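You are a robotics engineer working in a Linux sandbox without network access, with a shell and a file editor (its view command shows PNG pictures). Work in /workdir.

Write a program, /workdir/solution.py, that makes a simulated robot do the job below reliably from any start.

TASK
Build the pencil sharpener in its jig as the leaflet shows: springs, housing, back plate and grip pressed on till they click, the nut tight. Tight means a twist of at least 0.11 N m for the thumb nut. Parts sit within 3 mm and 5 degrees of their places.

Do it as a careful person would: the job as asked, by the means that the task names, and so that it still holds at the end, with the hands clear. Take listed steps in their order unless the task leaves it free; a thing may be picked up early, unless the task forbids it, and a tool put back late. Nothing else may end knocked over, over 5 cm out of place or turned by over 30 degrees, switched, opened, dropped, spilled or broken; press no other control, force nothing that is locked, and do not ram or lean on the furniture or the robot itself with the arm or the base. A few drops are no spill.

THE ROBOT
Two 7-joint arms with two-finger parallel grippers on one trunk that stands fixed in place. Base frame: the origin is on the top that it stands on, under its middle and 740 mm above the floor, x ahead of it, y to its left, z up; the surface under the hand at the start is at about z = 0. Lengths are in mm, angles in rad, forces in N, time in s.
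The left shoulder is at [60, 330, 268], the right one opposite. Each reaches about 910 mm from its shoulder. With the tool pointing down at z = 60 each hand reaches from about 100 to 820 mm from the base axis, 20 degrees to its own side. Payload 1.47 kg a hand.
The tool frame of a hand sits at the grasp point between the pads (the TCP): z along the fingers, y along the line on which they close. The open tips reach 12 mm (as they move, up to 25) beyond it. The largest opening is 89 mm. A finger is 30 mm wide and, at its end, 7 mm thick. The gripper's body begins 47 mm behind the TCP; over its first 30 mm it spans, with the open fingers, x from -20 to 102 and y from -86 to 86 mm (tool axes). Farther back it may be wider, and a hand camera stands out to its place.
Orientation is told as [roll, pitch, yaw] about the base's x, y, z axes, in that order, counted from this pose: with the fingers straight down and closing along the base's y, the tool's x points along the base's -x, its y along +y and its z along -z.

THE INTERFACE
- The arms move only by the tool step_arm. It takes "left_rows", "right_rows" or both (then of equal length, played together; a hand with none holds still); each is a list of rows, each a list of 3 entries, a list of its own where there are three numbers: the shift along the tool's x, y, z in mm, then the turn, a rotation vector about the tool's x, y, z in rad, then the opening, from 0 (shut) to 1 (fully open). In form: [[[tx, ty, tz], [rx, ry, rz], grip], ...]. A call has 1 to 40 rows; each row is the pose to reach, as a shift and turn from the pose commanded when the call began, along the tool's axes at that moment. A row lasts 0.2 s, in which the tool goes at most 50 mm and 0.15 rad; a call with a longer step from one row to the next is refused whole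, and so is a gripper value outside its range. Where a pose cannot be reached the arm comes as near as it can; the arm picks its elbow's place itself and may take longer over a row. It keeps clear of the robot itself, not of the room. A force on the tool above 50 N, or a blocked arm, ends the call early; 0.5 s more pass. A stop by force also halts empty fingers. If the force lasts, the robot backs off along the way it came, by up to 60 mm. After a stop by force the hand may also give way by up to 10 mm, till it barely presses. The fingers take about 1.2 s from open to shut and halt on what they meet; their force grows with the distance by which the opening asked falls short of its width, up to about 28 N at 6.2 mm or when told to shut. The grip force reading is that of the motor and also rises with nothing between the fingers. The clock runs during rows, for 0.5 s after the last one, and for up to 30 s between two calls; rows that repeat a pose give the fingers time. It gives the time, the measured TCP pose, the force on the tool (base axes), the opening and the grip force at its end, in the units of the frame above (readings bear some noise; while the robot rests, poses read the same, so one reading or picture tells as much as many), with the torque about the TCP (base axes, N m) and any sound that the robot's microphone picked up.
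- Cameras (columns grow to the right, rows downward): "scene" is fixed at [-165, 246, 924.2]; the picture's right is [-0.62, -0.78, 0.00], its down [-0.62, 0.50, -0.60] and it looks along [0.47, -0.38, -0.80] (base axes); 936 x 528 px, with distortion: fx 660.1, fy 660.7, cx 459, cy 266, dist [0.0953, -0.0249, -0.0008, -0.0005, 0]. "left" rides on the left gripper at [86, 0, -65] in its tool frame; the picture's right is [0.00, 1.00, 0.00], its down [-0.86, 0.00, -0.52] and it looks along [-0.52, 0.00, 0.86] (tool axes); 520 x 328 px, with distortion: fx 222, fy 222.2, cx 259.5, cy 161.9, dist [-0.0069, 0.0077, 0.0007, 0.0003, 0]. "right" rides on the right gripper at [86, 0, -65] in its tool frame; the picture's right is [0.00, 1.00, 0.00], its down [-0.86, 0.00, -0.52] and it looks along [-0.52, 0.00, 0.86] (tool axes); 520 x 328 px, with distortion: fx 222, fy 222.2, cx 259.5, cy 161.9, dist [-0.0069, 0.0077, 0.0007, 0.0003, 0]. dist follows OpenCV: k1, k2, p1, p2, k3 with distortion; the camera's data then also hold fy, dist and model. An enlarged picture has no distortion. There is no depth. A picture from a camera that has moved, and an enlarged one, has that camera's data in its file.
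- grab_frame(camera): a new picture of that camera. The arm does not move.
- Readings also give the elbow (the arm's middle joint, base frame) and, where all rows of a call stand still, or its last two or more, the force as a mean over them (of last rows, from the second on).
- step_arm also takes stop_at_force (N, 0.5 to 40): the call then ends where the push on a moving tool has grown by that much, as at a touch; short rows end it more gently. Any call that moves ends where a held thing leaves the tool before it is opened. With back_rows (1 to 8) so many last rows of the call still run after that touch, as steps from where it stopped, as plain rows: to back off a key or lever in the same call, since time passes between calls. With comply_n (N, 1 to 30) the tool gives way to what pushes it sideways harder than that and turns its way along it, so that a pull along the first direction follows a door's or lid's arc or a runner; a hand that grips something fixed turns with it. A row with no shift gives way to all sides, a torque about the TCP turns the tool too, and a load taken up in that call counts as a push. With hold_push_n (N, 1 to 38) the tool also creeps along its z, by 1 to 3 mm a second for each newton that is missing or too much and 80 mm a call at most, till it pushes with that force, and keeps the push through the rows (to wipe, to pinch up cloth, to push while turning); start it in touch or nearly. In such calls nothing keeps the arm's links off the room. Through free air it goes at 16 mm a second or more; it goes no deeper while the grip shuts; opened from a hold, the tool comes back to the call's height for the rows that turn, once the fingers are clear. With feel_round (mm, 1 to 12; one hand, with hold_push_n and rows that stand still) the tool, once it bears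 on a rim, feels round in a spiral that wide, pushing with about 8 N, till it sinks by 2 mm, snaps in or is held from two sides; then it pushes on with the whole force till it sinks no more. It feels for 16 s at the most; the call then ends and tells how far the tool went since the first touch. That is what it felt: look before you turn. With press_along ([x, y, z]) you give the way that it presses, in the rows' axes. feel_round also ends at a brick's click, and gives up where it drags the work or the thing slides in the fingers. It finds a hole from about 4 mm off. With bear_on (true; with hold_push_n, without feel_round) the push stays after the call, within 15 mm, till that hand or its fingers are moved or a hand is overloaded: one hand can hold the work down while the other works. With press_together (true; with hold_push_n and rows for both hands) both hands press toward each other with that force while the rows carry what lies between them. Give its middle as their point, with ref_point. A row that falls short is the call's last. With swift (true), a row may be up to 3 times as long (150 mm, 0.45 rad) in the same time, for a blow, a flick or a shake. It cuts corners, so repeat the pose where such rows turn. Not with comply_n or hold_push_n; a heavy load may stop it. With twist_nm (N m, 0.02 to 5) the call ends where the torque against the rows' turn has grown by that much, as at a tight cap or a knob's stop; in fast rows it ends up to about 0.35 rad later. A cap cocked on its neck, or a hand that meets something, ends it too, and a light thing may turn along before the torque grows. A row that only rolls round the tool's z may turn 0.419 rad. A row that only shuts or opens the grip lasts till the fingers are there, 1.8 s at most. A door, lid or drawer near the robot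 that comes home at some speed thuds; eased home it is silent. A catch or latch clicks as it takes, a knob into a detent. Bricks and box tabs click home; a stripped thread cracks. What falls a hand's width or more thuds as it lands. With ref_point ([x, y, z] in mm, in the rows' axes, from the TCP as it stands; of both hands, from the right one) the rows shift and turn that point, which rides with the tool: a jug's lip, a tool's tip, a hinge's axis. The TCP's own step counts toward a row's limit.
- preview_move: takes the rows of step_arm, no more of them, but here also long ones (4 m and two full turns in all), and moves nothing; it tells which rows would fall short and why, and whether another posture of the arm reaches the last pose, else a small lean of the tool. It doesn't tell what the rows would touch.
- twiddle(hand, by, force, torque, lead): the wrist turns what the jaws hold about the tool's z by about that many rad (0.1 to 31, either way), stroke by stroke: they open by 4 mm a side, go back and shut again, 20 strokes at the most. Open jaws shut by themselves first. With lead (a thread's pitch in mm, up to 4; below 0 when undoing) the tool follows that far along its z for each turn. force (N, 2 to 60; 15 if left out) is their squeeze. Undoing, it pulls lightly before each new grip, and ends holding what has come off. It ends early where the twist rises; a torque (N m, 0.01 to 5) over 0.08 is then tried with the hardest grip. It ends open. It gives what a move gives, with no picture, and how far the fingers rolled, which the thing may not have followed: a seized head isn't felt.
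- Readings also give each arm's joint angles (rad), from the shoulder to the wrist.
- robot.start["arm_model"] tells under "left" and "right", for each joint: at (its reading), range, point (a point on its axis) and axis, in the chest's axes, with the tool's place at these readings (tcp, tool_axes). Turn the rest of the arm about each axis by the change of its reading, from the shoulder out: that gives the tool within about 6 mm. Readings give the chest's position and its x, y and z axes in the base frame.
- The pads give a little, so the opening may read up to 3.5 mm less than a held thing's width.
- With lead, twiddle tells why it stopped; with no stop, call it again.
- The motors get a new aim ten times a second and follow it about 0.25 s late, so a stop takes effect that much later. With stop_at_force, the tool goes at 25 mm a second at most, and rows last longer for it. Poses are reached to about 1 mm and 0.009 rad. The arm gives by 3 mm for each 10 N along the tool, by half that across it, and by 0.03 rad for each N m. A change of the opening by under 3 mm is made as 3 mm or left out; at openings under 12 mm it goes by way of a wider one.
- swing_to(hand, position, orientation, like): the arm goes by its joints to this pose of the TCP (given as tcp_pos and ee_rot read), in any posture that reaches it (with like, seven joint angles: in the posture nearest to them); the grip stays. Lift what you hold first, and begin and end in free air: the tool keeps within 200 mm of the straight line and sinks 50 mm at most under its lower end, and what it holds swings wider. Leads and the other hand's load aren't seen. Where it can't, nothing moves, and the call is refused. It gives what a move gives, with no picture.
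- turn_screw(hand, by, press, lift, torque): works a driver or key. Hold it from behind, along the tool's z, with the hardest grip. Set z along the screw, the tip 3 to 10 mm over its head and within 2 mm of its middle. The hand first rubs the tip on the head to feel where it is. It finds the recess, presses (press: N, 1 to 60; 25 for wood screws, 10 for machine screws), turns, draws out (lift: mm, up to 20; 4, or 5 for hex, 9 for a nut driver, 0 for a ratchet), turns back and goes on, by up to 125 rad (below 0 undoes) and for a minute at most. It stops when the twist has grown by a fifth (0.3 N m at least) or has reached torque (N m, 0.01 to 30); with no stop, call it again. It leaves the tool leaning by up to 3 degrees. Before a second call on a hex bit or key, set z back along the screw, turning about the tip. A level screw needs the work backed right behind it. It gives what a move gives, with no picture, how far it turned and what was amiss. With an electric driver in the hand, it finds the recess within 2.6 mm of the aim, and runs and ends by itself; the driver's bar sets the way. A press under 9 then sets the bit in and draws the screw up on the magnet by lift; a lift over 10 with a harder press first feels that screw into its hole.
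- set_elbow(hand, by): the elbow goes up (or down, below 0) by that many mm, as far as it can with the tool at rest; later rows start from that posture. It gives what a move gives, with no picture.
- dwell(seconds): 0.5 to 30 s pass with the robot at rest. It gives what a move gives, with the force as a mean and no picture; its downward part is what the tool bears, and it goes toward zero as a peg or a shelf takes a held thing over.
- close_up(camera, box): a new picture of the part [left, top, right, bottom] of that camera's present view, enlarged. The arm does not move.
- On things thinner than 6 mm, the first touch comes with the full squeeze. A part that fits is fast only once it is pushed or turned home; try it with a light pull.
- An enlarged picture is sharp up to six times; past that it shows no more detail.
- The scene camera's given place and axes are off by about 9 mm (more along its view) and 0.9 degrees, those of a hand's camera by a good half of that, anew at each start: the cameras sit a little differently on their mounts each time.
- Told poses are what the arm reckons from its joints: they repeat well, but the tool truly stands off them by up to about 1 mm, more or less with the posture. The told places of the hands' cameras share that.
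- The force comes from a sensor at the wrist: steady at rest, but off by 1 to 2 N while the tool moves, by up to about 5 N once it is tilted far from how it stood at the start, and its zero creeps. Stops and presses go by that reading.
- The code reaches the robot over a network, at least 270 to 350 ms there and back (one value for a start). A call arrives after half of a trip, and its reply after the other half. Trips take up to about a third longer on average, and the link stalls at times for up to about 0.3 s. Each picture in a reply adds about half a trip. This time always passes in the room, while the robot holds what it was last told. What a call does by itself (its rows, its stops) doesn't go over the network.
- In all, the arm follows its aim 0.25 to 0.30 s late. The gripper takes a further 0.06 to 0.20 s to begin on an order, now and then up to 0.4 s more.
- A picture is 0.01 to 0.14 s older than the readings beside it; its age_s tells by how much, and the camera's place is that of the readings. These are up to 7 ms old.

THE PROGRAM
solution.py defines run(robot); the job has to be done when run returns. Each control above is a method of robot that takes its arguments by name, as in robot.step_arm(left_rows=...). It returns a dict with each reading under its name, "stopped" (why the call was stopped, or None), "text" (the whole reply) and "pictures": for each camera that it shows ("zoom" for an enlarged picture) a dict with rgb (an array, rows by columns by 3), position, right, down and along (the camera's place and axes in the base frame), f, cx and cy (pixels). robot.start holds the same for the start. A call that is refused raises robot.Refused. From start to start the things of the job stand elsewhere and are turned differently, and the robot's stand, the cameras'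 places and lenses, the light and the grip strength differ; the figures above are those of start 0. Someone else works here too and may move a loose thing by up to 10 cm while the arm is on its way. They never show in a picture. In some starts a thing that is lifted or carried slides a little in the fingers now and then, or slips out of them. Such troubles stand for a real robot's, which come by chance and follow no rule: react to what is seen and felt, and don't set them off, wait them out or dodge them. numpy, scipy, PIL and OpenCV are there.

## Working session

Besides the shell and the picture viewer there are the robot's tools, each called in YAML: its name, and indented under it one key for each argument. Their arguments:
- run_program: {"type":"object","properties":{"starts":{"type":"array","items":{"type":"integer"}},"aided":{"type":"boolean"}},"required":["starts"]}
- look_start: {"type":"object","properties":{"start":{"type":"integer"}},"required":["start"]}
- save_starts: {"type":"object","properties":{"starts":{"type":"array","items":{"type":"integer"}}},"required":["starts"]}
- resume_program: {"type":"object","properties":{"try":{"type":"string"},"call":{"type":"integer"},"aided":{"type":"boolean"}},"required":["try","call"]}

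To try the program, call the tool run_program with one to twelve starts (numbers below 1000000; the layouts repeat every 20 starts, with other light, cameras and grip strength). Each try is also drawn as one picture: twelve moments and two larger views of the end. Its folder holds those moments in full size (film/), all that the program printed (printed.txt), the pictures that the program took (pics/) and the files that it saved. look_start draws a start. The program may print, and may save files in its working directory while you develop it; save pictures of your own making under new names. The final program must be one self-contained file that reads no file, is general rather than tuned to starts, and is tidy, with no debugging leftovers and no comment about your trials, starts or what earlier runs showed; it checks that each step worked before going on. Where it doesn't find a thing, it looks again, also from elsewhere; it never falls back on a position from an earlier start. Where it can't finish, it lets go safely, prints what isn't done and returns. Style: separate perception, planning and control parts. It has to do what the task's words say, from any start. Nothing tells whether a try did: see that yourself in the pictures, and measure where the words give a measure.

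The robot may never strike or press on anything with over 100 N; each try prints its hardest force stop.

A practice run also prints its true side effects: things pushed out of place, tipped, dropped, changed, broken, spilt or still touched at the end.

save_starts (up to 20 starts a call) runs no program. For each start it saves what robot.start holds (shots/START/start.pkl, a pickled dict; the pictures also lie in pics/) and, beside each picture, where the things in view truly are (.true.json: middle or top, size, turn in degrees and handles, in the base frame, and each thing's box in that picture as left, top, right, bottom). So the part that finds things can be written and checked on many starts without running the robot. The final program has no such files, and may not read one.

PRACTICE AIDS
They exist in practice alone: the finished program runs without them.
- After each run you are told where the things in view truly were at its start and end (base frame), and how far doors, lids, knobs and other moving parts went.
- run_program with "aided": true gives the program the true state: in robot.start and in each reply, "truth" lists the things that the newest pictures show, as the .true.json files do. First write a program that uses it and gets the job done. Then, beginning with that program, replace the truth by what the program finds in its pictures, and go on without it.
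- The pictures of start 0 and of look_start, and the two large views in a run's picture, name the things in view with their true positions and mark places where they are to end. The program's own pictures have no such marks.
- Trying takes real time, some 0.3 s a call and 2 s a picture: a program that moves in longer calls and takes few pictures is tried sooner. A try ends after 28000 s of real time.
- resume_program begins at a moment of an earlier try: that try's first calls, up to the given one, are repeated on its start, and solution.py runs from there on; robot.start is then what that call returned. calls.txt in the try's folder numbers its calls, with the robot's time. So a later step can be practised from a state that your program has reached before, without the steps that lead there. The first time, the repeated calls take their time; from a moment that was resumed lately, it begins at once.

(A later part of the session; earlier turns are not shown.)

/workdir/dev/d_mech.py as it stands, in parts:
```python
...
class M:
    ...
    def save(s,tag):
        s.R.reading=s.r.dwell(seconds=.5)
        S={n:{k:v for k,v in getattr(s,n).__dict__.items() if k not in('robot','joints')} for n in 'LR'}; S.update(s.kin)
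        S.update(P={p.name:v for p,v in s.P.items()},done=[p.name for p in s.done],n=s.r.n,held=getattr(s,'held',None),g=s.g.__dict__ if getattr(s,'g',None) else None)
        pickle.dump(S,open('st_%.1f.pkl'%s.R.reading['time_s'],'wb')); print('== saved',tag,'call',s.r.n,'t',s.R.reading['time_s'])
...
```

```bash
cd /workdir; for r in 059_start177 059_start178 047_start152; do echo "--- $r"; awk '/== run the nut/,/== fit the grip/' runs/$r/log.txt | cut -c1-210 | head -44; done
```

```text
--- 059_start177
== run the nut down call 696 t 1167.5 real 1310 cpu 138 pics 201
   roll -5.20 z137.6 w33.9
   roll -5.20 z137.2 w33.6
   roll -5.20 z137.0 w33.1
   # 710 step_arm stopped in row 10 (right hand): the torque grew by the amount asked; the commanded pose is now the measured one  [297.1, -119.6, 138.0] t 1227.0
   roll -5.20 z138.0 w32.8
   roll -5.20 z136.3 w32.5
   # 718 step_arm stopped in row 20 (right hand): the torque grew by the amount asked; the commanded pose is now the measured one  [296.7, -119.3, 137.2] t 1256.3
   roll -5.20 z137.2 w32.5
   roll -5.20 z137.6 w32.8
  191 locate_crank crank 0.75 [1.6 0.7 -0.1|0.006 -0.079 0.019] seat [1.5 0.9 -0.1|0.010 -0.078 0.119]  truth[-0.4  0.   1. ] yaw -173.0 tilt 4
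   # 729 step_arm stopped in row 11 (right hand): the torque grew by the amount asked; the commanded pose is now the measured one  [296.5, -119.6, 137.6] t 1288.5
   roll -1.50 z137.6 w32.5
  192 locate_crank crank 0.85 [1.4 0.3 0.1|-0.001 -0.064 0.025] seat [1.2 0.8 0.1|0.012 -0.064 0.425]  truth[-0.   0.5  0.5] yaw -156.0 tilt 4
   truth [('spindle', [294.0, -121.0, 77.0], -154.0, 0), ('crank', [277.0, -128.0, 111.0], -156.0, 4), ('thumb nut', [297.0, -119.0, 115.0], -61.0, 0)] jig yaw -0.0
== saved after run the nut down call 735
== tighten the nut call 735 t 1296.2 real 1490 cpu 139 pics 204
  193 locate_crank crank 0.85 [1.5 0.1 0.1|-0.001 -0.062 0.024] seat [1.3 0.7 0.1|0.012 -0.062 0.424]  truth[-0.1  0.6  0.5] yaw -156.0 tilt 4
   twiddle ': 2.199\nstrokes: 2'
   twiddle ': 2.199\nstrokes: 2'
   twiddle ': 2.199\nstrokes: 2'
   twiddle ': 2.199\nstrokes: 2'
   # 754 twiddle the twist at the wrist rose to the torque asked for  [294.3, -120.1, 138.4] t 1379.7
   twiddle ': 1.134\nstrokes: 2\nstopped: the twist at the wrist rose to the torque asked for'
  194 locate_crank crank 0.73 [-1.2 0.4 0.2|0.004 -0.008 -0.026] seat [-0.2 1.2 0.2|-0.001 -0.009 -1.109]  truth[-0.2 -0.4  0.2] yaw 117.0 tilt 0
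  195 seated thumb nut 0.77 [-0.0 0.0 0.0|-0.011 -0.000 0.000] seat [-0.2 1.2 0.0|-0.010 0.006 -1.109] True truth[ 0.  -0.1 -0.3] yaw 116.0 tilt 0
   truth [('spindle', [295.0, -116.0, 77.0], 107.0, 0), ('crank', [286.0, -100.0, 112.0], 117.0, 0), ('thumb nut', [296.0, -119.0, 114.0], 116.0, 0)] jig yaw -0.0
== saved after tighten the nut call 761
== turn the crank to its place call 761 t 1394.6 real 1639 cpu 141 pics 208
  196 locate_crank crank 0.74 [-1.2 0.4 0.3|-0.002 -0.009 0.079] seat [-0.1 1.2 0.3|-0.007 -0.007 -1.104]  truth[-0.3 -0.4  0.1] yaw 117.0 tilt 0
   roll 1.10 z137.9 w36.0
  197 locate_crank crank 0.85 [-0.2 -0.0 -0.2|-0.002 -0.010 0.008] seat [-0.2 -0.0 -0.2|-0.002 -0.010 0.008]  truth[-0.3  0.3  0.6] yaw -180.0 tilt 0
   truth [('spindle', [292.0, -120.0, 77.0], 171.0, 0), ('crank', [274.0, -120.0, 112.0], -180.0, 0), ('thumb nut', [295.0, -120.0, 114.0], 180.0, 0)] jig yaw -0.0
== saved after turn the crank to its place call 770
== fit the grip call 770 t 1412.9 real 1657 cpu 142 pics 211
--- 059_start178
== run the nut down call 732 t 1174.1 real 1297 cpu 132 pics 202
   roll -5.20 z137.3 w34.4
   roll -5.20 z137.9 w34.8
   roll -5.20 z137.9 w34.4
   roll -5.20 z138.3 w34.0
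   roll -5.20 z138.0 w34.4
   roll -5.20 z138.1 w34.8
   roll -5.20 z137.1 w34.4
  186 locate_crank crank 0.76 [0.1 1.0 -0.1|0.004 -0.032 0.027] seat [0.7 0.7 -0.1|-0.008 -0.032 -0.756]  truth[ 0.4 -0.5 -0.6] yaw 137.0 tilt 2
   roll -5.20 z138.3 w34.0
  187 locate_crank crank 0.81 [-0.2 -1.4 0.2|0.001 -0.021 0.019] seat [0.8 1.2 0.2|0.029 -0.005 2.719]  truth[ 0.5 -0.1 -0.1] yaw -24.0 tilt 0
   roll -2.72 z138.4 w34.4
  188 locate_crank crank 0.83 [1.2 -0.5 -0.1|-0.007 -0.016 -0.032] seat [1.2 -0.2 -0.1|-0.005 -0.017 0.168]  truth[ 0.3 -0.   0.1] yaw -170.0 tilt 0
   truth [('spindle', [243.0, -171.0, 77.0], -168.0, 0), ('crank', [226.0, -174.0, 112.0], -170.0, 0), ('thumb nut', [246.0, -170.0, 114.0], -34.0, 0)] jig yaw 0.1
== saved after run the nut down call 772
== tighten the nut call 772 t 1322.6 real 1491 cpu 134 pics 206
  189 locate_crank crank 0.83 [1.2 -0.5 -0.1|-0.007 -0.015 -0.032] seat [1.3 -0.2 -0.1|-0.005 -0.016 0.168]  truth[ 0.3 -0.1  0.1] yaw -170.0 tilt 0
   twiddle ': 2.199\nstrokes: 2'
   # 782 twiddle the twist at the wrist rose to the torque asked for  [244.4, -169.7, 138.5] t 1368.2
   twiddle ': 1.257\nstrokes: 2\nstopped: the twist at the wrist rose to the torque asked for'
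  190 locate_crank crank 0.78 [-0.3 -0.4 -0.1|0.004 -0.011 -0.119] seat [-0.5 0.0 -0.1|-0.001 -0.012 -1.103]  truth[ 0.5 -0.2 -0. ] yaw 117.0 tilt 0
  191 seated thumb nut 0.79 [-0.6 0.1 -0.1|-0.010 -0.001 -0.000] seat [-0.7 0.6 -0.1|-0.010 0.004 -1.103] True truth[ 0.8 -0.5 -0.8] yaw 139.0 tilt 0
   truth [('spindle', [244.0, -167.0, 77.0], 119.0, 0), ('crank', [236.0, -151.0, 112.0], 117.0, 0), ('thumb nut', [246.0, -170.0, 114.0], 139.0, 0)] jig yaw 0.1
== saved after tighten the nut call 789
== turn the crank to its place call 789 t 1382.7 real 1565 cpu 136 pics 210
  192 locate_crank crank 0.78 [-0.4 -0.5 -0.2|0.005 -0.010 -0.120] seat [-0.6 0.1 -0.2|-0.000 -0.012 -1.103]  truth[ 0.6 -0.2  0. ] yaw 117.0 tilt 0
   roll 1.10 z138.7 w35.9
  193 locate_crank crank 0.70 [-0.2 -0.2 -0.2|-0.001 -0.019 0.001] seat [-0.2 -0.2 -0.2|-0.001 -0.019 0.001]  truth[0.1 0.4 0.2] yaw -180.0 tilt 0
   truth [('spindle', [242.0, -170.0, 77.0], -178.0, 0), ('crank', [224.0, -170.0, 112.0], -180.0, 0), ('thumb nut', [245.0, -170.0, 114.0], -158.0, 0)] jig yaw 0.1
== saved after turn the crank to its place call 798
== fit the grip call 798 t 1401.0 real 1582 cpu 137 pics 213
--- 047_start152
== run the nut down call 852 t 1377.8 real 2074 cpu 167 pics 255
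   # 859 step_arm stopped in row 16 (right hand): the torque grew by the amount asked; the commanded pose is now the measured one  [246.7, -168.9, 137.6] t 1395.2
   roll -5.20 z137.6 w33.9
   # 862 step_arm stopped in row 10 (right hand): the torque grew by the amount asked; the commanded pose is now the measured one  [247.0, -168.7, 138.0] t 1404.7
   roll -5.20 z137.9 w33.9
   roll -5.20 z137.1 w33.6
   # 868 step_arm stopped in row 17 (right hand): the torque grew by the amount asked; the commanded pose is now the measured one  [246.9, -168.9, 137.2] t 1428.0
   roll -5.20 z137.2 w33.1
   roll -5.20 z136.7 w33.1
   roll -5.20 z137.4 w32.8
   roll -5.20 z136.9 w32.5
  205 locate_crank crank 0.80 [1.1 -0.3 -0.1|0.013 -0.124 0.010] seat [1.2 -0.2 -0.1|0.019 -0.123 0.110]  truth[-0.9  0.3  0.7] yaw -173.0 tilt 7
   roll -1.50 z138.4 w32.8
  206 locate_crank crank 0.75 [0.8 0.3 -0.1|0.005 -0.108 0.030] seat [0.8 0.3 -0.1|0.005 -0.108 0.030]  truth[-0.6 -0.1  0.4] yaw -178.0 tilt 6
   roll -1.50 z138.2 w32.8
  207 locate_crank crank 0.89 [0.3 -0.3 -0.2|-0.006 -0.102 0.009] seat [0.3 -0.3 -0.2|-0.006 -0.102 0.009]  truth[-0.1 -0.1  0.3] yaw -179.0 tilt 5
   roll -1.50 z138.2 w32.8
  208 locate_crank crank 0.89 [0.8 -0.0 -0.1|-0.001 -0.079 0.035] seat [0.8 -0.1 -0.1|-0.005 -0.079 -0.048]  truth[-0.8  0.5  0.7] yaw 178.0 tilt 4
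   # 906 step_arm stopped in row 13 (right hand): the torque grew by the amount asked; the commanded pose is now the measured one  [246.9, -168.9, 138.1] t 1528.4
   roll -5.20 z138.1 w32.8
  209 locate_crank crank 0.88 [0.8 -0.1 -0.0|0.001 -0.056 -0.027] seat [0.9 0.0 -0.0|0.007 -0.056 0.173]  truth[-0.5  0.3  0.1] yaw -170.0 tilt 3
   truth [('spindle', [243.0, -170.0, 77.0], -169.0, 0), ('crank', [225.0, -173.0, 111.0], -170.0, 3), ('thumb nut', [246.0, -169.0, 115.0], -82.0, 0)] jig yaw 0.3
== saved after run the nut down call 912
== tighten the nut call 912 t 1536.5 real 2397 cpu 170 pics 261
  210 locate_crank crank 0.87 [0.7 -0.2 -0.0|0.002 -0.058 -0.027] seat [0.7 -0.1 -0.0|0.008 -0.057 0.173]  truth[-0.3  0.4  0.2] yaw -170.0 tilt 3
   twiddle ': 2.199\nstrokes: 2'
   twiddle ': 2.199\nstrokes: 2'
   twiddle ': 2.199\nstrokes: 2'
   # 929 twiddle the twist at the wrist rose to the torque asked for  [245.0, -169.2, 139.0] t 1606.9
   twiddle ': 1.536\nstrokes: 3\nstopped: the twist at the wrist rose to the torque asked for'
  211 locate_crank crank 0.69 [-0.1 -1.3 -0.1|-0.002 -0.005 -0.056] seat [-1.2 -0.5 -0.1|-0.004 -0.004 -1.139]  truth[-0.1  0.3  0. ] yaw 115.0 tilt 0
  212 seated thumb nut 0.78 [-0.1 -0.2 -0.0|-0.007 -0.001 0.000] seat [-1.4 -0.5 -0.0|-0.007 0.003 -1.139] True truth[-0.1 -0.2 -0.6] yaw 175.0 tilt 0
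   truth [('spindle', [244.0, -167.0, 77.0], 105.0, 0), ('crank', [236.0, -150.0, 112.0], 115.0, 0), ('thumb nut', [245.0, -170.0, 114.0], 175.0, 0)] jig yaw 0.3
== saved after tighten the nut call 936
== turn the crank to its place call 936 t 1622.7 real 2582 cpu 171 pics 265
  213 locate_crank crank 0.71 [-0.0 -1.3 -0.0|-0.000 -0.005 -0.056] seat [-1.2 -0.6 -0.0|-0.003 -0.004 -1.139]  truth[-0.1  0.4 -0. ] yaw 115.0 tilt 0
   roll 1.14 z138.2 w34.5
  214 locate_crank crank 0.87 [-0.1 -1.3 -0.2|-0.001 -0.015 -0.007] seat [-0.1 -1.3 -0.2|-0.001 -0.015 -0.007]  truth[-0.7 -0.4  0.3] yaw 180.0 tilt 0
   truth [('spindle', [242.0, -170.0, 77.0], 170.0, 0), ('crank', [224.0, -171.0, 112.0], 180.0, 0), ('thumb nut', [246.0, -171.0, 114.0], -120.0, 0)] jig yaw 0.3
== saved after turn the crank to its place call 945
== fit the grip call 945 t 1641.1 real 2609 cpu 173 pics 268
```

```bash
cd /workdir; python - <<'EOF'
from PIL import Image
import glob
ims=[Image.open(f'runs/062_start{s}/film.png').crop((700,620,1100,900)) for s in range(1012,1024)]
M=Image.new('RGB',(1600,840))
for i,im in enumerate(ims): M.paste(im,(400*(i%4),280*(i//4)))
M.save('/tmp/ends.png')
EOF
for s in 1016 1018 1022; do echo $s; grep -c . runs/062_start$s/calls.txt; grep -i "snap\|pop\|thud\|crack" runs/062_start$s/calls.txt | cut -c1-120 | head; done; head -3 runs/062_start1016/calls.txt | cut -c1-200
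```

```text
1016
838
1018
895
1022
993
1 1.4 s step_arm
2 5.2 s swing_to
3 7.5 s step_arm
```

View /tmp/ends.png

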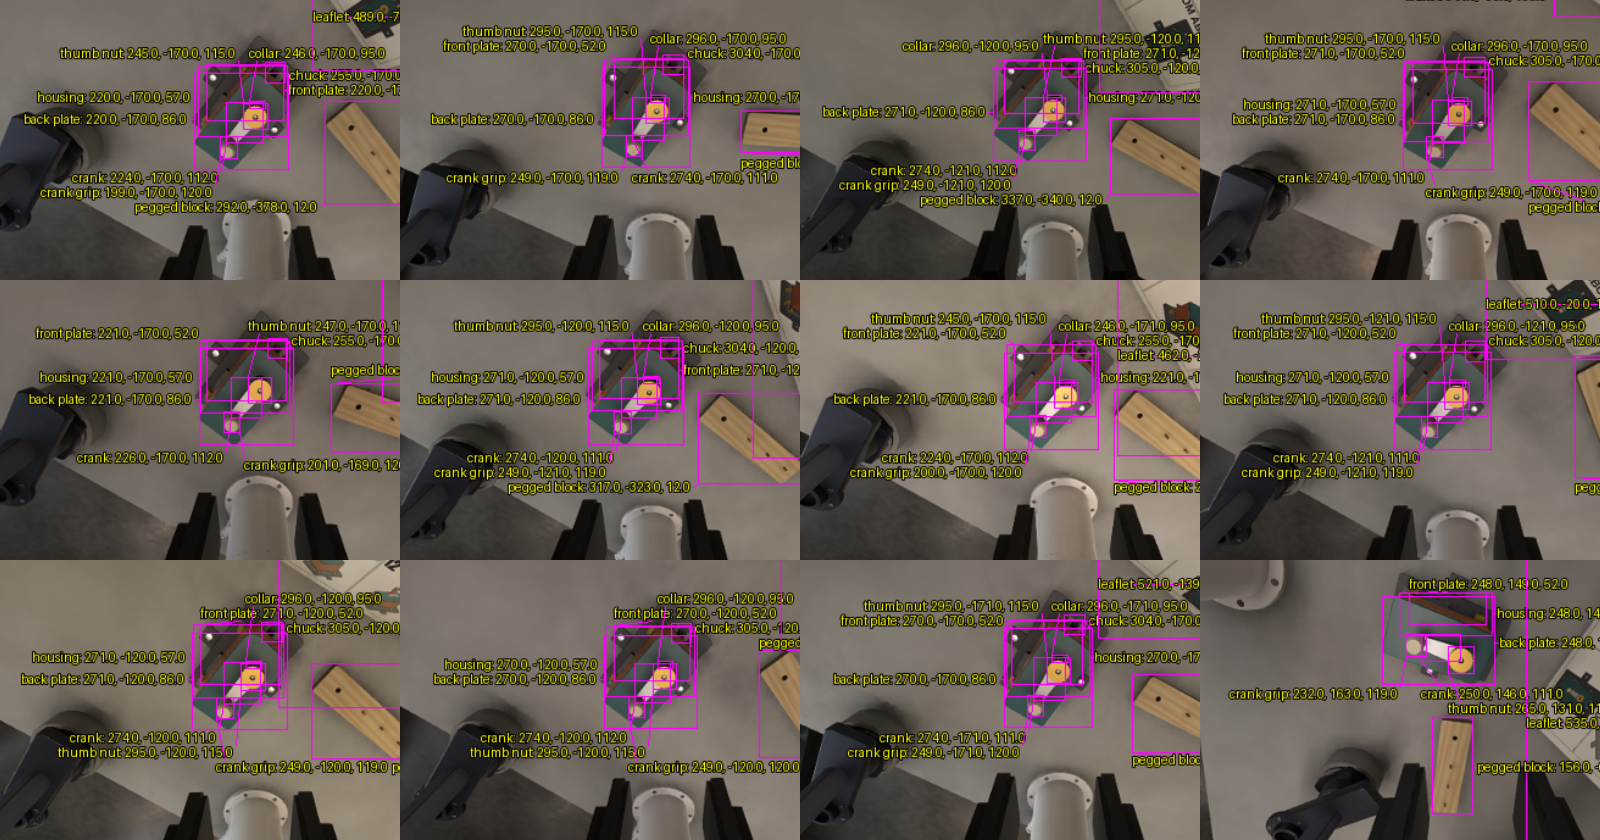

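```bash
cd /workdir; cmp solution.py sol_v3.py && echo same
```

```text
same
```

run_program:
  starts: [1024,1025,1026,1027,1028,1029,1030,1031,1043,1047,1054,1063]

```text
start 1024: the program ran to its end; ended at 1367 s after 722 calls; force stops 0; side effects: none; picture: runs/063_start1024/film.png
truly, at the start (base frame, mm): chuck middle [101.0, -163.0, 23.0], turned -92.0 degrees; front plate middle [133.0, 114.0, 29.0], turned -102.0 degrees; bush middle [175.0, -228.0, 7.0], turned -80.0 degrees; spindle middle [404.0, -233.0, 44.0], turned -99.0 degrees; fluted roller middle [396.0, -284.0, 26.0], turned -99.0 degrees; ring gear middle [290.0, -324.0, 4.0], turned -40.0 degrees; clear drawer middle [126.0, -38.0, 27.0], turned -98.0 degrees; collar middle [187.0, -330.0, 4.0], turned -91.0 degrees; feed spring middle [389.0, -328.0, 27.0], turned -99.0 degrees; feed spring middle [382.0, -373.0, 27.0], turned -99.0 degrees; housing middle [319.0, 247.0, 26.0], turned -76.0 degrees; back plate middle [351.0, 14.0, 6.0], turned -24.0 degrees; thumb nut middle [340.0, -441.0, 7.0], turned -126.0 degrees; leaflet middle [549.0, -62.0, 133.0], turned -89.0 degrees; pegged block middle [393.0, -299.0, 12.0], turned -99.0 degrees
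truly, at the end (base frame, mm): chuck middle [304.0, -170.0, 33.0], turned -90.0 degrees; front plate middle [270.0, -170.0, 52.0], turned -90.0 degrees; spindle middle [292.0, -170.0, 77.0], turned -179.0 degrees; fluted roller middle [285.0, -170.0, 64.0], turned -108.0 degrees; collar middle [295.0, -170.0, 95.0], turned -94.0 degrees; crank middle [274.0, -170.0, 112.0], turned -179.0 degrees; feed spring middle [313.0, -154.0, 46.0], turned -148.0 degrees; feed spring middle [279.0, -186.0, 46.0], turned -137.0 degrees; housing middle [270.0, -170.0, 57.0], turned -90.0 degrees; back plate middle [270.0, -170.0, 86.0], turned -91.0 degrees; thumb nut middle [295.0, -170.0, 115.0], turned 116.0 degrees; crank grip middle [249.0, -171.0, 120.0], turned -64.0 degrees; pegged block middle [393.0, -299.0, 12.0], turned -99.0 degrees; leaflet middle [549.0, -62.0, 133.0], turned -89.0 degrees
The sharpener is built.

start 1025: the program ran to its end; ended at 1308 s after 691 calls; force stops 0; side effects: none; picture: runs/063_start1025/film.png
truly, at the start (base frame, mm): chuck middle [170.0, -14.0, 23.0], turned -75.0 degrees; front plate middle [240.0, 166.0, 29.0], turned -81.0 degrees; bush middle [110.0, -104.0, 7.0], turned -67.0 degrees; spindle middle [319.0, -236.0, 44.0], turned -87.0 degrees; fluted roller middle [322.0, -287.0, 26.0], turned -87.0 degrees; clear drawer middle [130.0, 78.0, 27.0], turned -120.0 degrees; crank middle [184.0, -456.0, 12.0], turned -79.0 degrees; feed spring middle [324.0, -332.0, 27.0], turned -87.0 degrees; feed spring middle [326.0, -377.0, 27.0], turned -87.0 degrees; housing middle [295.0, 292.0, 26.0], turned -114.0 degrees; back plate middle [308.0, 32.0, 6.0], turned 14.0 degrees; thumb nut middle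 [129.0, -393.0, 7.0], turned -93.0 degrees; crank grip middle [240.0, -520.0, 13.0], turned -117.0 degrees; leaflet middle [521.0, -139.0, 133.0], turned -100.0 degrees; pegged block middle [322.0, -302.0, 12.0], turned -87.0 degrees
truly, at the end (base frame, mm): chuck middle [305.0, -120.0, 33.0], turned -90.0 degrees; front plate middle [271.0, -120.0, 52.0], turned -90.0 degrees; spindle middle [293.0, -120.0, 77.0], turned -178.0 degrees; collar middle [296.0, -120.0, 95.0], turned -55.0 degrees; crank middle [274.0, -120.0, 111.0], turned 179.0 degrees; housing middle [271.0, -120.0, 57.0], turned -90.0 degrees; back plate middle [271.0, -120.0, 86.0], turned -91.0 degrees; thumb nut middle [295.0, -120.0, 115.0], turned 157.0 degrees; crank grip middle [249.0, -120.0, 119.0], turned -71.0 degrees; leaflet middle [521.0, -139.0, 133.0], turned -100.0 degrees; pegged block middle [322.0, -303.0, 12.0], turned -87.0 degrees
The sharpener is built.

start 1026: the program ran to its end; ended at 1400 s after 787 calls; force stops 0; side effects: none; picture: runs/063_start1026/film.png
truly, at the start (base frame, mm): chuck middle [113.0, -67.0, 23.0], turned -101.0 degrees; front plate middle [203.0, 130.0, 29.0], turned -94.0 degrees; bush middle [122.0, -236.0, 7.0], turned -108.0 degrees; spindle middle [288.0, -339.0, 44.0], turned -80.0 degrees; fluted roller middle [297.0, -390.0, 26.0], turned -80.0 degrees; ring gear middle [161.0, -436.0, 4.0], turned -80.0 degrees; clear drawer middle [114.0, 17.0, 27.0], turned -106.0 degrees; collar middle [214.0, -322.0, 4.0], turned -88.0 degrees; crank middle [72.0, -426.0, 12.0], turned -117.0 degrees; feed spring middle [305.0, -434.0, 27.0], turned -80.0 degrees; feed spring middle [313.0, -479.0, 27.0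], turned -80.0 degrees; housing middle [233.0, 226.0, 26.0], turned -70.0 degrees; back plate middle [278.0, 4.0, 6.0], turned -16.0 degrees; thumb nut middle [326.0, -542.0, 7.0], turned -56.0 degrees; crank grip middle [381.0, -509.0, 13.0], turned -101.0 degrees; leaflet middle [499.0, -226.0, 133.0], turned -77.0 degrees
truly, at the end (base frame, mm): chuck middle [254.0, -170.0, 33.0], turned -90.0 degrees; front plate middle [221.0, -170.0, 52.0], turned -90.0 degrees; spindle middle [243.0, -170.0, 77.0], turned 179.0 degrees; fluted roller middle [236.0, -170.0, 64.0], turned -64.0 degrees; collar middle [246.0, -170.0, 95.0], turned -98.0 degrees; crank middle [224.0, -170.0, 111.0], turned -180.0 degrees; housing middle [221.0, -170.0, 57.0], turned -90.0 degrees; back plate middle [221.0, -170.0, 86.0], turned -90.0 degrees; thumb nut middle [245.0, -170.0, 115.0], turned -137.0 degrees; crank grip middle [199.0, -170.0, 119.0], turned -71.0 degrees; leaflet middle [499.0, -226.0, 133.0], turned -77.0 degrees; pegged block middle [300.0, -405.0, 12.0], turned -80.0 degrees
The sharpener is built.

start 1027: the program ran to its end; ended at 1347 s after 727 calls; force stops 0; side effects: none; picture: runs/063_start1027/film.png
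truly, at the start (base frame, mm): chuck middle [137.0, 16.0, 23.0], turned -72.0 degrees; front plate middle [135.0, 215.0, 29.0], turned -78.0 degrees; bush middle [284.0, -141.0, 7.0], turned -81.0 degrees; spindle middle [403.0, -212.0, 44.0], turned -113.0 degrees; fluted roller middle [383.0, -260.0, 26.0], turned -113.0 degrees; ring gear middle [71.0, -223.0, 4.0], turned -74.0 degrees; clear drawer middle [67.0, 123.0, 27.0], turned -119.0 degrees; collar middle [222.0, -189.0, 4.0], turned -129.0 degrees; crank middle [250.0, -253.0, 12.0], turned -117.0 degrees; feed spring middle [366.0, -301.0, 27.0], turned -113.0 degrees; feed spring middle [348.0, -343.0, 27.0], turned -113.0 degrees; housing middle [331.0, 302.0, 26.0], turned -78.0 degrees; back plate middle [293.0, 131.0, 6.0], turned 1.0 degrees; pegged block middle [377.0, -273.0, 12.0], turned -113.0 degrees; leaflet middle [558.0, 30.0, 133.0], turned -90.0 degrees
truly, at the end (base frame, mm): chuck middle [254.0, -70.0, 33.0], turned -90.0 degrees; front plate middle [221.0, -70.0, 52.0], turned -90.0 degrees; bush middle [247.0, -70.0, 38.0], turned -108.0 degrees; spindle middle [243.0, -70.0, 77.0], turned -179.0 degrees; fluted roller middle [236.0, -70.0, 64.0], turned -103.0 degrees; collar middle [246.0, -69.0, 95.0], turned -160.0 degrees; crank middle [224.0, -69.0, 112.0], turned 179.0 degrees; feed spring middle [263.0, -54.0, 46.0], turned -161.0 degrees; housing middle [221.0, -70.0, 57.0], turned -90.0 degrees; back plate middle [221.0, -70.0, 86.0], turned -90.0 degrees; thumb nut middle [245.0, -70.0, 115.0], turned 133.0 degrees; crank grip middle [199.0, -69.0, 120.0], turned -110.0 degrees; leaflet middle [558.0, 30.0, 133.0], turned -90.0 degrees; pegged block middle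 [377.0, -274.0, 12.0], turned -113.0 degrees
The sharpener is built.

start 1028: the program ran to its end; ended at 1308 s after 719 calls; force stops 0; side effects: none; picture: runs/063_start1028/film.png
truly, at the start (base frame, mm): chuck middle [169.0, -10.0, 23.0], turned -91.0 degrees; front plate middle [211.0, 184.0, 29.0], turned -73.0 degrees; bush middle [147.0, -149.0, 7.0], turned -54.0 degrees; spindle middle [312.0, -240.0, 44.0], turned -79.0 degrees; fluted roller middle [321.0, -291.0, 26.0], turned -79.0 degrees; clear drawer middle [173.0, 70.0, 27.0], turned -118.0 degrees; collar middle [252.0, -303.0, 4.0], turned -107.0 degrees; crank middle [240.0, -436.0, 12.0], turned -98.0 degrees; feed spring middle [330.0, -335.0, 27.0], turned -79.0 degrees; feed spring middle [338.0, -379.0, 27.0], turned -79.0 degrees; housing middle [278.0, 280.0, 26.0], turned -88.0 degrees; back plate middle [310.0, 40.0, 6.0], turned -3.0 degrees; crank grip middle [327.0, -499.0, 13.0], turned -56.0 degrees; leaflet middle [524.0, -124.0, 133.0], turned -84.0 degrees; pegged block middle [324.0, -306.0, 12.0], turned -79.0 degrees
truly, at the end (base frame, mm): chuck middle [304.0, -120.0, 33.0], turned -90.0 degrees; front plate middle [271.0, -120.0, 52.0], turned -90.0 degrees; spindle middle [293.0, -120.0, 77.0], turned -180.0 degrees; collar middle [296.0, -120.0, 95.0], turned -116.0 degrees; crank middle [274.0, -120.0, 111.0], turned 179.0 degrees; housing middle [271.0, -120.0, 57.0], turned -90.0 degrees; back plate middle [271.0, -120.0, 86.0], turned -90.0 degrees; thumb nut middle [295.0, -120.0, 115.0], turned -159.0 degrees; crank grip middle [249.0, -119.0, 120.0], turned -23.0 degrees; leaflet middle [524.0, -124.0, 133.0], turned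 -84.0 degrees; pegged block middle [324.0, -306.0, 12.0], turned -79.0 degrees
Setback in 'fit the crank': the crank isn't between the fingers.
The sharpener is built.

start 1029: the program ran to its end; ended at 1389 s after 821 calls; force stops 0; side effects: none; picture: runs/063_start1029/film.png
truly, at the start (base frame, mm): front plate middle [188.0, 111.0, 29.0], turned -98.0 degrees; bush middle [124.0, -271.0, 7.0], turned -87.0 degrees; spindle middle [308.0, -315.0, 44.0], turned -81.0 degrees; fluted roller middle [316.0, -366.0, 26.0], turned -81.0 degrees; ring gear middle [167.0, -411.0, 4.0], turned -40.0 degrees; clear drawer middle [177.0, 31.0, 27.0], turned -91.0 degrees; collar middle [192.0, -294.0, 4.0], turned -94.0 degrees; crank middle [211.0, -529.0, 12.0], turned -89.0 degrees; feed spring middle [322.0, -410.0, 27.0], turned -81.0 degrees; feed spring middle [329.0, -455.0, 27.0], turned -81.0 degrees; housing middle [163.0, 212.0, 26.0], turned -104.0 degrees; back plate middle [283.0, -21.0, 6.0], turned -21.0 degrees; thumb nut middle [337.0, -526.0, 7.0], turned -91.0 degrees; crank grip middle [153.0, -578.0, 13.0], turned -79.0 degrees; leaflet middle [516.0, -199.0, 133.0], turned -81.0 degrees; pegged block middle [318.0, -380.0, 12.0], turned -81.0 degrees
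truly, at the end (base frame, mm): chuck middle [255.0, -170.0, 33.0], turned -90.0 degrees; front plate middle [220.0, -170.0, 52.0], turned -90.0 degrees; spindle middle [243.0, -171.0, 77.0], turned -178.0 degrees; fluted roller middle [236.0, -171.0, 64.0], turned -50.0 degrees; collar middle [246.0, -170.0, 95.0], turned 170.0 degrees; crank middle [224.0, -170.0, 111.0], turned 179.0 degrees; feed spring middle [263.0, -154.0, 46.0], turned -111.0 degrees; housing middle [220.0, -170.0, 57.0], turned -90.0 degrees; back plate middle [220.0, -170.0, 86.0], turned -90.0 degrees; thumb nut middle [245.0, -170.0, 115.0], turned 162.0 degrees; crank grip middle [199.0, -170.0, 119.0], turned -10.0 degrees; leaflet middle [516.0, -199.0, 133.0], turned -81.0 degrees; pegged block middle [318.0, -381.0, 12.0], turned -81.0 degrees
The sharpener is built.

start 1030: the program ran to its end; ended at 1172 s after 659 calls; force stops 0; side effects: none; picture: runs/063_start1030/film.png
truly, at the start (base frame, mm): chuck middle [225.0, -1.0, 23.0], turned -95.0 degrees; front plate middle [215.0, 159.0, 29.0], turned -104.0 degrees; bush middle [248.0, -220.0, 7.0], turned -89.0 degrees; spindle middle [309.0, -230.0, 44.0], turned -78.0 degrees; fluted roller middle [320.0, -281.0, 26.0], turned -78.0 degrees; ring gear middle [167.0, -366.0, 4.0], turned -48.0 degrees; clear drawer middle [143.0, -9.0, 27.0], turned -100.0 degrees; collar middle [214.0, -299.0, 4.0], turned -70.0 degrees; crank middle [227.0, -469.0, 12.0], turned -98.0 degrees; feed spring middle [329.0, -325.0, 27.0], turned -78.0 degrees; feed spring middle [339.0, -369.0, 27.0], turned -78.0 degrees; housing middle [350.0, 270.0, 26.0], turned -85.0 degrees; back plate middle [341.0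, 82.0, 6.0], turned -5.0 degrees; thumb nut middle [194.0, -546.0, 7.0], turned -89.0 degrees; crank grip middle [237.0, -351.0, 13.0], turned -113.0 degrees; leaflet middle [530.0, -234.0, 133.0], turned -100.0 degrees
truly, at the end (base frame, mm): chuck middle [305.0, -120.0, 33.0], turned -90.0 degrees; front plate middle [270.0, -120.0, 52.0], turned -90.0 degrees; spindle middle [293.0, -120.0, 77.0], turned -178.0 degrees; collar middle [296.0, -120.0, 95.0], turned -57.0 degrees; crank middle [274.0, -121.0, 112.0], turned -180.0 degrees; housing middle [270.0, -120.0, 57.0], turned -90.0 degrees; back plate middle [270.0, -120.0, 86.0], turned -90.0 degrees; thumb nut middle [295.0, -120.0, 115.0], turned -137.0 degrees; crank grip middle [249.0, -121.0, 120.0], turned -106.0 degrees; leaflet middle [530.0, -234.0, 133.0], turned -100.0 degrees; pegged block middle [323.0, -296.0, 12.0], turned -78.0 degrees
Setback in 'fit the front plate': the front plate isn't where it was.
The sharpener is built.

start 1031: the program ran to its end; ended at 1260 s after 697 calls; force stops 0; side effects: none; picture: runs/063_start1031/film.png
truly, at the start (base frame, mm): chuck middle [144.0, -48.0, 23.0], turned -103.0 degrees; front plate middle [179.0, 194.0, 29.0], turned -85.0 degrees; bush middle [113.0, -161.0, 7.0], turned -88.0 degrees; spindle middle [369.0, -310.0, 44.0], turned -88.0 degrees; fluted roller middle [370.0, -362.0, 26.0], turned -88.0 degrees; ring gear middle [292.0, -296.0, 4.0], turned -87.0 degrees; clear drawer middle [226.0, -21.0, 27.0], turned -108.0 degrees; collar middle [157.0, -259.0, 4.0], turned -93.0 degrees; feed spring middle [372.0, -407.0, 27.0], turned -88.0 degrees; feed spring middle [373.0, -452.0,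 27.0], turned -88.0 degrees; housing middle [323.0, 274.0, 26.0], turned -99.0 degrees; back plate middle [334.0, 49.0, 6.0], turned -25.0 degrees; crank grip middle [424.0, -428.0, 13.0], turned -88.0 degrees; leaflet middle [568.0, -11.0, 133.0], turned -77.0 degrees; pegged block middle [371.0, -377.0, 12.0], turned -88.0 degrees
truly, at the end (base frame, mm): chuck middle [305.0, -120.0, 33.0], turned -90.0 degrees; front plate middle [271.0, -120.0, 52.0], turned -90.0 degrees; spindle middle [293.0, -120.0, 77.0], turned -179.0 degrees; fluted roller middle [286.0, -120.0, 64.0], turned -72.0 degrees; collar middle [296.0, -120.0, 95.0], turned -120.0 degrees; crank middle [274.0, -121.0, 112.0], turned -180.0 degrees; housing middle [271.0, -120.0, 57.0], turned -90.0 degrees; back plate middle [271.0, -120.0, 86.0], turned -90.0 degrees; thumb nut middle [295.0, -120.0, 115.0], turned -123.0 degrees; crank grip middle [249.0, -121.0, 120.0], turned -88.0 degrees; leaflet middle [568.0, -11.0, 133.0], turned -77.0 degrees; pegged block middle [371.0, -377.0, 12.0], turned -88.0 degrees
The sharpener is built.

start 1043: the program ran to its end; ended at 2990 s after 1945 calls; force stops 0; side effects: cs grip is still touched; picture: runs/063_start1043/film.png
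truly, at the start (base frame, mm): chuck middle [252.0, 318.0, 23.0], turned -142.0 degrees; front plate middle [505.0, 284.0, 29.0], turned -137.0 degrees; bush middle [144.0, 262.0, 7.0], turned -142.0 degrees; fluted roller middle [164.0, -53.0, 26.0], turned -122.0 degrees; ring gear middle [48.0, 163.0, 4.0], turned -94.0 degrees; clear drawer middle [296.0, 243.0, 27.0], turned -98.0 degrees; collar middle [166.0, 62.0, 4.0], turned -124.0 degrees; crank middle [-35.0, 91.0, 12.0], turned -103.0 degrees; feed spring middle [140.0, -91.0, 27.0], turned -122.0 degrees; feed spring middle [116.0, -129.0, 27.0], turned -122.0 degrees; housing middle [520.0, 411.0, 26.0], turned -150.0 degrees; back plate middle [413.0, 197.0, 6.0], turned -11.0 degrees; thumb nut middle [-90.0, -119.0, 7.0], turned -143.0 degrees; crank grip middle [13.0, -145.0, 13.0], turned -169.0 degrees; leaflet middle [535.0, 36.0, 133.0], turned -142.0 degrees; pegged block middle [156.0, -65.0, 12.0], turned -122.0 degrees
truly, at the end (base frame, mm): chuck middle [272.0, 124.0, 33.0], turned -135.0 degrees; front plate middle [248.0, 149.0, 52.0], turned -135.0 degrees; clear drawer middle [228.0, 169.0, 50.0], turned -135.0 degrees; collar middle [266.0, 131.0, 95.0], turned 79.0 degrees; crank middle [251.0, 145.0, 112.0], turned 135.0 degrees; housing middle [248.0, 149.0, 57.0], turned -135.0 degrees; back plate middle [248.0, 149.0, 86.0], turned -135.0 degrees; thumb nut middle [266.0, 131.0, 114.0], turned 130.0 degrees; crank grip middle [27.0, -158.0, 72.0], turned 175.0 degrees; pegged block middle [156.0, -66.0, 12.0], turned -122.0 degrees
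Setback in 'fit the housing': the part slipped out of the fingers.
Setback in 'fit the back plate': the part slipped out of the fingers.
Setback in 'fit the thumb nut': the part slipped out of the fingers.
Setback in 'fit the thumb nut': there is no way to take the thumb nut where it is.
Setback in 'fit the grip': the left arm can't get to any of the places.
Setback in 'fit the grip': the left arm can't get to any of the places.
Setback in 'fit the grip': the left arm can't get to any of the places.
Setback in 'fit the grip': the left arm can't get to any of the places.
Setback in 'fit the grip': the left arm can't get to any of the places.
Setback in 'fit the grip': the left arm can't get to any of the places.
Setback in 'fit the grip': the left arm can't get to any of the places.
Setback in 'fit the grip': the left arm can't get to any of the places.
Setback in 'fit the grip': the left arm can't get to any of the places.
Setback in 'fit the grip': the left arm can't get to any of the places.
Setback in 'fit the grip': the left arm can't get to any of the places.
Setback in 'fit the grip': the left arm can't get to any of the places.
Stopped: can't fit the grip. Not done: fit the grip; turn the crank to its place; take the hands away.

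start 1047: the program ran to its end; ended at 1396 s after 756 calls; force stops 0; side effects: none; picture: runs/063_start1047/film.png
truly, at the start (base frame, mm): chuck middle [137.0, 16.0, 23.0], turned -72.0 degrees; front plate middle [135.0, 215.0, 29.0], turned -78.0 degrees; bush middle [284.0, -140.0, 7.0], turned -81.0 degrees; spindle middle [403.0, -212.0, 44.0], turned -113.0 degrees; fluted roller middle [383.0, -259.0, 26.0], turned -113.0 degrees; ring gear middle [71.0, -223.0, 4.0], turned -74.0 degrees; clear drawer middle [67.0, 123.0, 27.0], turned -119.0 degrees; collar middle [223.0, -189.0, 4.0], turned -129.0 degrees; crank middle [250.0, -253.0, 12.0], turned -117.0 degrees; feed spring middle [366.0, -301.0, 27.0], turned -113.0 degrees; feed spring middle [349.0, -343.0, 27.0], turned -113.0 degrees; housing middle [331.0, 302.0, 26.0], turned -78.0 degrees; back plate middle [293.0, 131.0, 6.0], turned 1.0 degrees; leaflet middle [558.0, 30.0, 133.0], turned -90.0 degrees; pegged block middle [377.0, -273.0, 12.0], turned -113.0 degrees
truly, at the end (base frame, mm): chuck middle [255.0, -70.0, 33.0], turned -90.0 degrees; front plate middle [221.0, -70.0, 52.0], turned -91.0 degrees; bush middle [247.0, -70.0, 38.0], turned -135.0 degrees; spindle middle [243.0, -70.0, 77.0], turned -179.0 degrees; fluted roller middle [236.0, -71.0, 64.0], turned -105.0 degrees; collar middle [246.0, -70.0, 95.0], turned -177.0 degrees; crank middle [224.0, -71.0, 111.0], turned -180.0 degrees; feed spring middle [263.0, -54.0, 46.0], turned -160.0 degrees; feed spring middle [230.0, -87.0, 46.0], turned -156.0 degrees; housing middle [221.0, -70.0, 57.0], turned -91.0 degrees; back plate middle [221.0, -70.0, 86.0], turned -90.0 degrees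; thumb nut middle [245.0, -70.0, 115.0], turned 104.0 degrees; crank grip middle [199.0, -71.0, 119.0], turned -108.0 degrees; pegged block middle [377.0, -273.0, 12.0], turned -113.0 degrees; leaflet middle [558.0, 30.0, 133.0], turned -90.0 degrees
Setback in 'fit the housing': the housing isn't where it was.
The sharpener is built.

start 1054: the program ran to its end; ended at 1222 s after 678 calls; force stops 0; side effects: none; picture: runs/063_start1054/film.png
truly, at the start (base frame, mm): chuck middle [129.0, -24.0, 23.0], turned -82.0 degrees; front plate middle [129.0, 113.0, 29.0], turned -96.0 degrees; bush middle [154.0, -90.0, 7.0], turned -122.0 degrees; spindle middle [321.0, -275.0, 44.0], turned -76.0 degrees; fluted roller middle [333.0, -326.0, 26.0], turned -76.0 degrees; ring gear middle [118.0, -207.0, 4.0], turned -47.0 degrees; clear drawer middle [208.0, -4.0, 27.0], turned -102.0 degrees; collar middle [231.0, -319.0, 4.0], turned -68.0 degrees; crank middle [163.0, -340.0, 12.0], turned -80.0 degrees; feed spring middle [344.0, -369.0, 27.0], turned -76.0 degrees; feed spring middle [355.0, -413.0, 27.0], turned -76.0 degrees; housing middle [268.0, 279.0, 26.0], turned -92.0 degrees; back plate middle [304.0, 63.0, 6.0], turned -12.0 degrees; crank grip middle [426.0, -454.0, 13.0], turned -118.0 degrees; leaflet middle [528.0, -58.0, 133.0], turned -98.0 degrees; pegged block middle [337.0, -340.0, 12.0], turned -76.0 degrees
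truly, at the end (base frame, mm): chuck middle [305.0, -120.0, 33.0], turned -90.0 degrees; front plate middle [271.0, -120.0, 52.0], turned -90.0 degrees; spindle middle [293.0, -120.0, 77.0], turned 180.0 degrees; collar middle [296.0, -120.0, 95.0], turned -42.0 degrees; crank middle [274.0, -119.0, 111.0], turned 179.0 degrees; housing middle [271.0, -120.0, 57.0], turned -90.0 degrees; back plate middle [271.0, -120.0, 86.0], turned -90.0 degrees; thumb nut middle [295.0, -120.0, 115.0], turned 140.0 degrees; crank grip middle [249.0, -119.0, 119.0], turned -100.0 degrees; leaflet middle [528.0, -58.0, 133.0], turned -98.0 degrees; pegged block middle [337.0, -340.0, 12.0], turned -76.0 degrees
The sharpener is built.

start 1063: the program ran to its end; ended at 1660 s after 953 calls; force stops 0; side effects: none; picture: runs/063_start1063/film.png
truly, at the start (base frame, mm): chuck middle [252.0, 318.0, 23.0], turned -142.0 degrees; front plate middle [505.0, 284.0, 29.0], turned -137.0 degrees; bush middle [144.0, 262.0, 7.0], turned -142.0 degrees; spindle middle [192.0, -9.0, 44.0], turned -122.0 degrees; ring gear middle [48.0, 163.0, 4.0], turned -94.0 degrees; clear drawer middle [296.0, 243.0, 27.0], turned -98.0 degrees; collar middle [166.0, 62.0, 4.0], turned -124.0 degrees; crank middle [-35.0, 91.0, 12.0], turned -103.0 degrees; feed spring middle [140.0, -91.0, 27.0], turned -122.0 degrees; feed spring middle [116.0, -129.0, 27.0], turned -122.0 degrees; housing middle [520.0, 411.0, 26.0], turned -150.0 degrees; back plate middle [413.0, 197.0, 6.0], turned -11.0 degrees; thumb nut middle [-90.0, -119.0, 7.0], turned -143.0 degrees; crank grip middle [13.0, -145.0, 13.0], turned -169.0 degrees; leaflet middle [535.0, 36.0, 133.0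], turned -142.0 degrees; pegged block middle [156.0, -65.0, 12.0], turned -122.0 degrees
truly, at the end (base frame, mm): chuck middle [272.0, 124.0, 33.0], turned -135.0 degrees; front plate middle [248.0, 149.0, 52.0], turned -135.0 degrees; spindle middle [263.0, 134.0, 77.0], turned 134.0 degrees; clear drawer middle [228.0, 169.0, 50.0], turned -135.0 degrees; collar middle [266.0, 131.0, 95.0], turned 76.0 degrees; crank middle [251.0, 147.0, 111.0], turned 134.0 degrees; housing middle [248.0, 149.0, 57.0], turned -135.0 degrees; back plate middle [248.0, 149.0, 86.0], turned -135.0 degrees; thumb nut middle [265.0, 132.0, 115.0], turned -103.0 degrees; crank grip middle [233.0, 165.0, 120.0], turned 88.0 degrees; leaflet middle [535.0, 36.0, 133.0], turned -142.0 degrees; pegged block middle [156.0, -66.0, 12.0], turned -122.0 degrees
Setback in 'fit the bush': the part slipped out of the fingers.
The sharpener is built.
```

```bash
cd /workdir; awk '{print $4}' runs/063_start1043/calls.txt | tail -n +1 | uniq -c | tail -30; tail -n 420 runs/063_start1043/calls.txt | awk 'NR%14==0' | cut -c1-100; ls runs/063_start1043/pics | tail -6
```

```text
      2 close_up
      1 step_arm
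      1 swing_to
      4 step_arm
      1 swing_to
     85 step_arm
      1 close_up
     75 step_arm
      1 close_up
     75 step_arm
      1 close_up
     75 step_arm
      1 close_up
     75 step_arm
      1 close_up
     75 step_arm
      1 close_up
     72 step_arm
      1 close_up
     75 step_arm
      1 close_up
     75 step_arm
      1 close_up
     75 step_arm
      1 close_up
     75 step_arm
      1 close_up
     75 step_arm
      1 close_up
     78 step_arm
1524 2480.2 s step_arm
1538 2496.6 s step_arm
1552 2517.0 s step_arm
1566 2533.6 s step_arm
1580 2550.9 s step_arm
1594 2568.1 s step_arm
1608 2585.0 s step_arm
1622 2602.1 s step_arm
1636 2623.5 s step_arm
1650 2640.7 s step_arm
1664 2657.5 s step_arm
1678 2674.2 s step_arm
1692 2690.9 s step_arm
1706 2711.5 s step_arm
1720 2728.6 s step_arm
1734 2745.4 s step_arm
1748 2761.9 s step_arm
1762 2779.0 s step_arm
1776 2794.8 s close_up
1790 2817.1 s step_arm
1804 2833.8 s step_arm
1818 2850.4 s step_arm
1832 2867.2 s step_arm
1846 2883.9 s step_arm
1860 2906.0 s step_arm
1874 2922.8 s step_arm
1888 2939.3 s step_arm
1902 2956.1 s step_arm
1916 2973.0 s step_arm
1930 2989.5 s step_arm
973_zoom.json
973_zoom.png
978_zoom.json
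978_zoom.png
998_zoom.json
998_zoom.png
```

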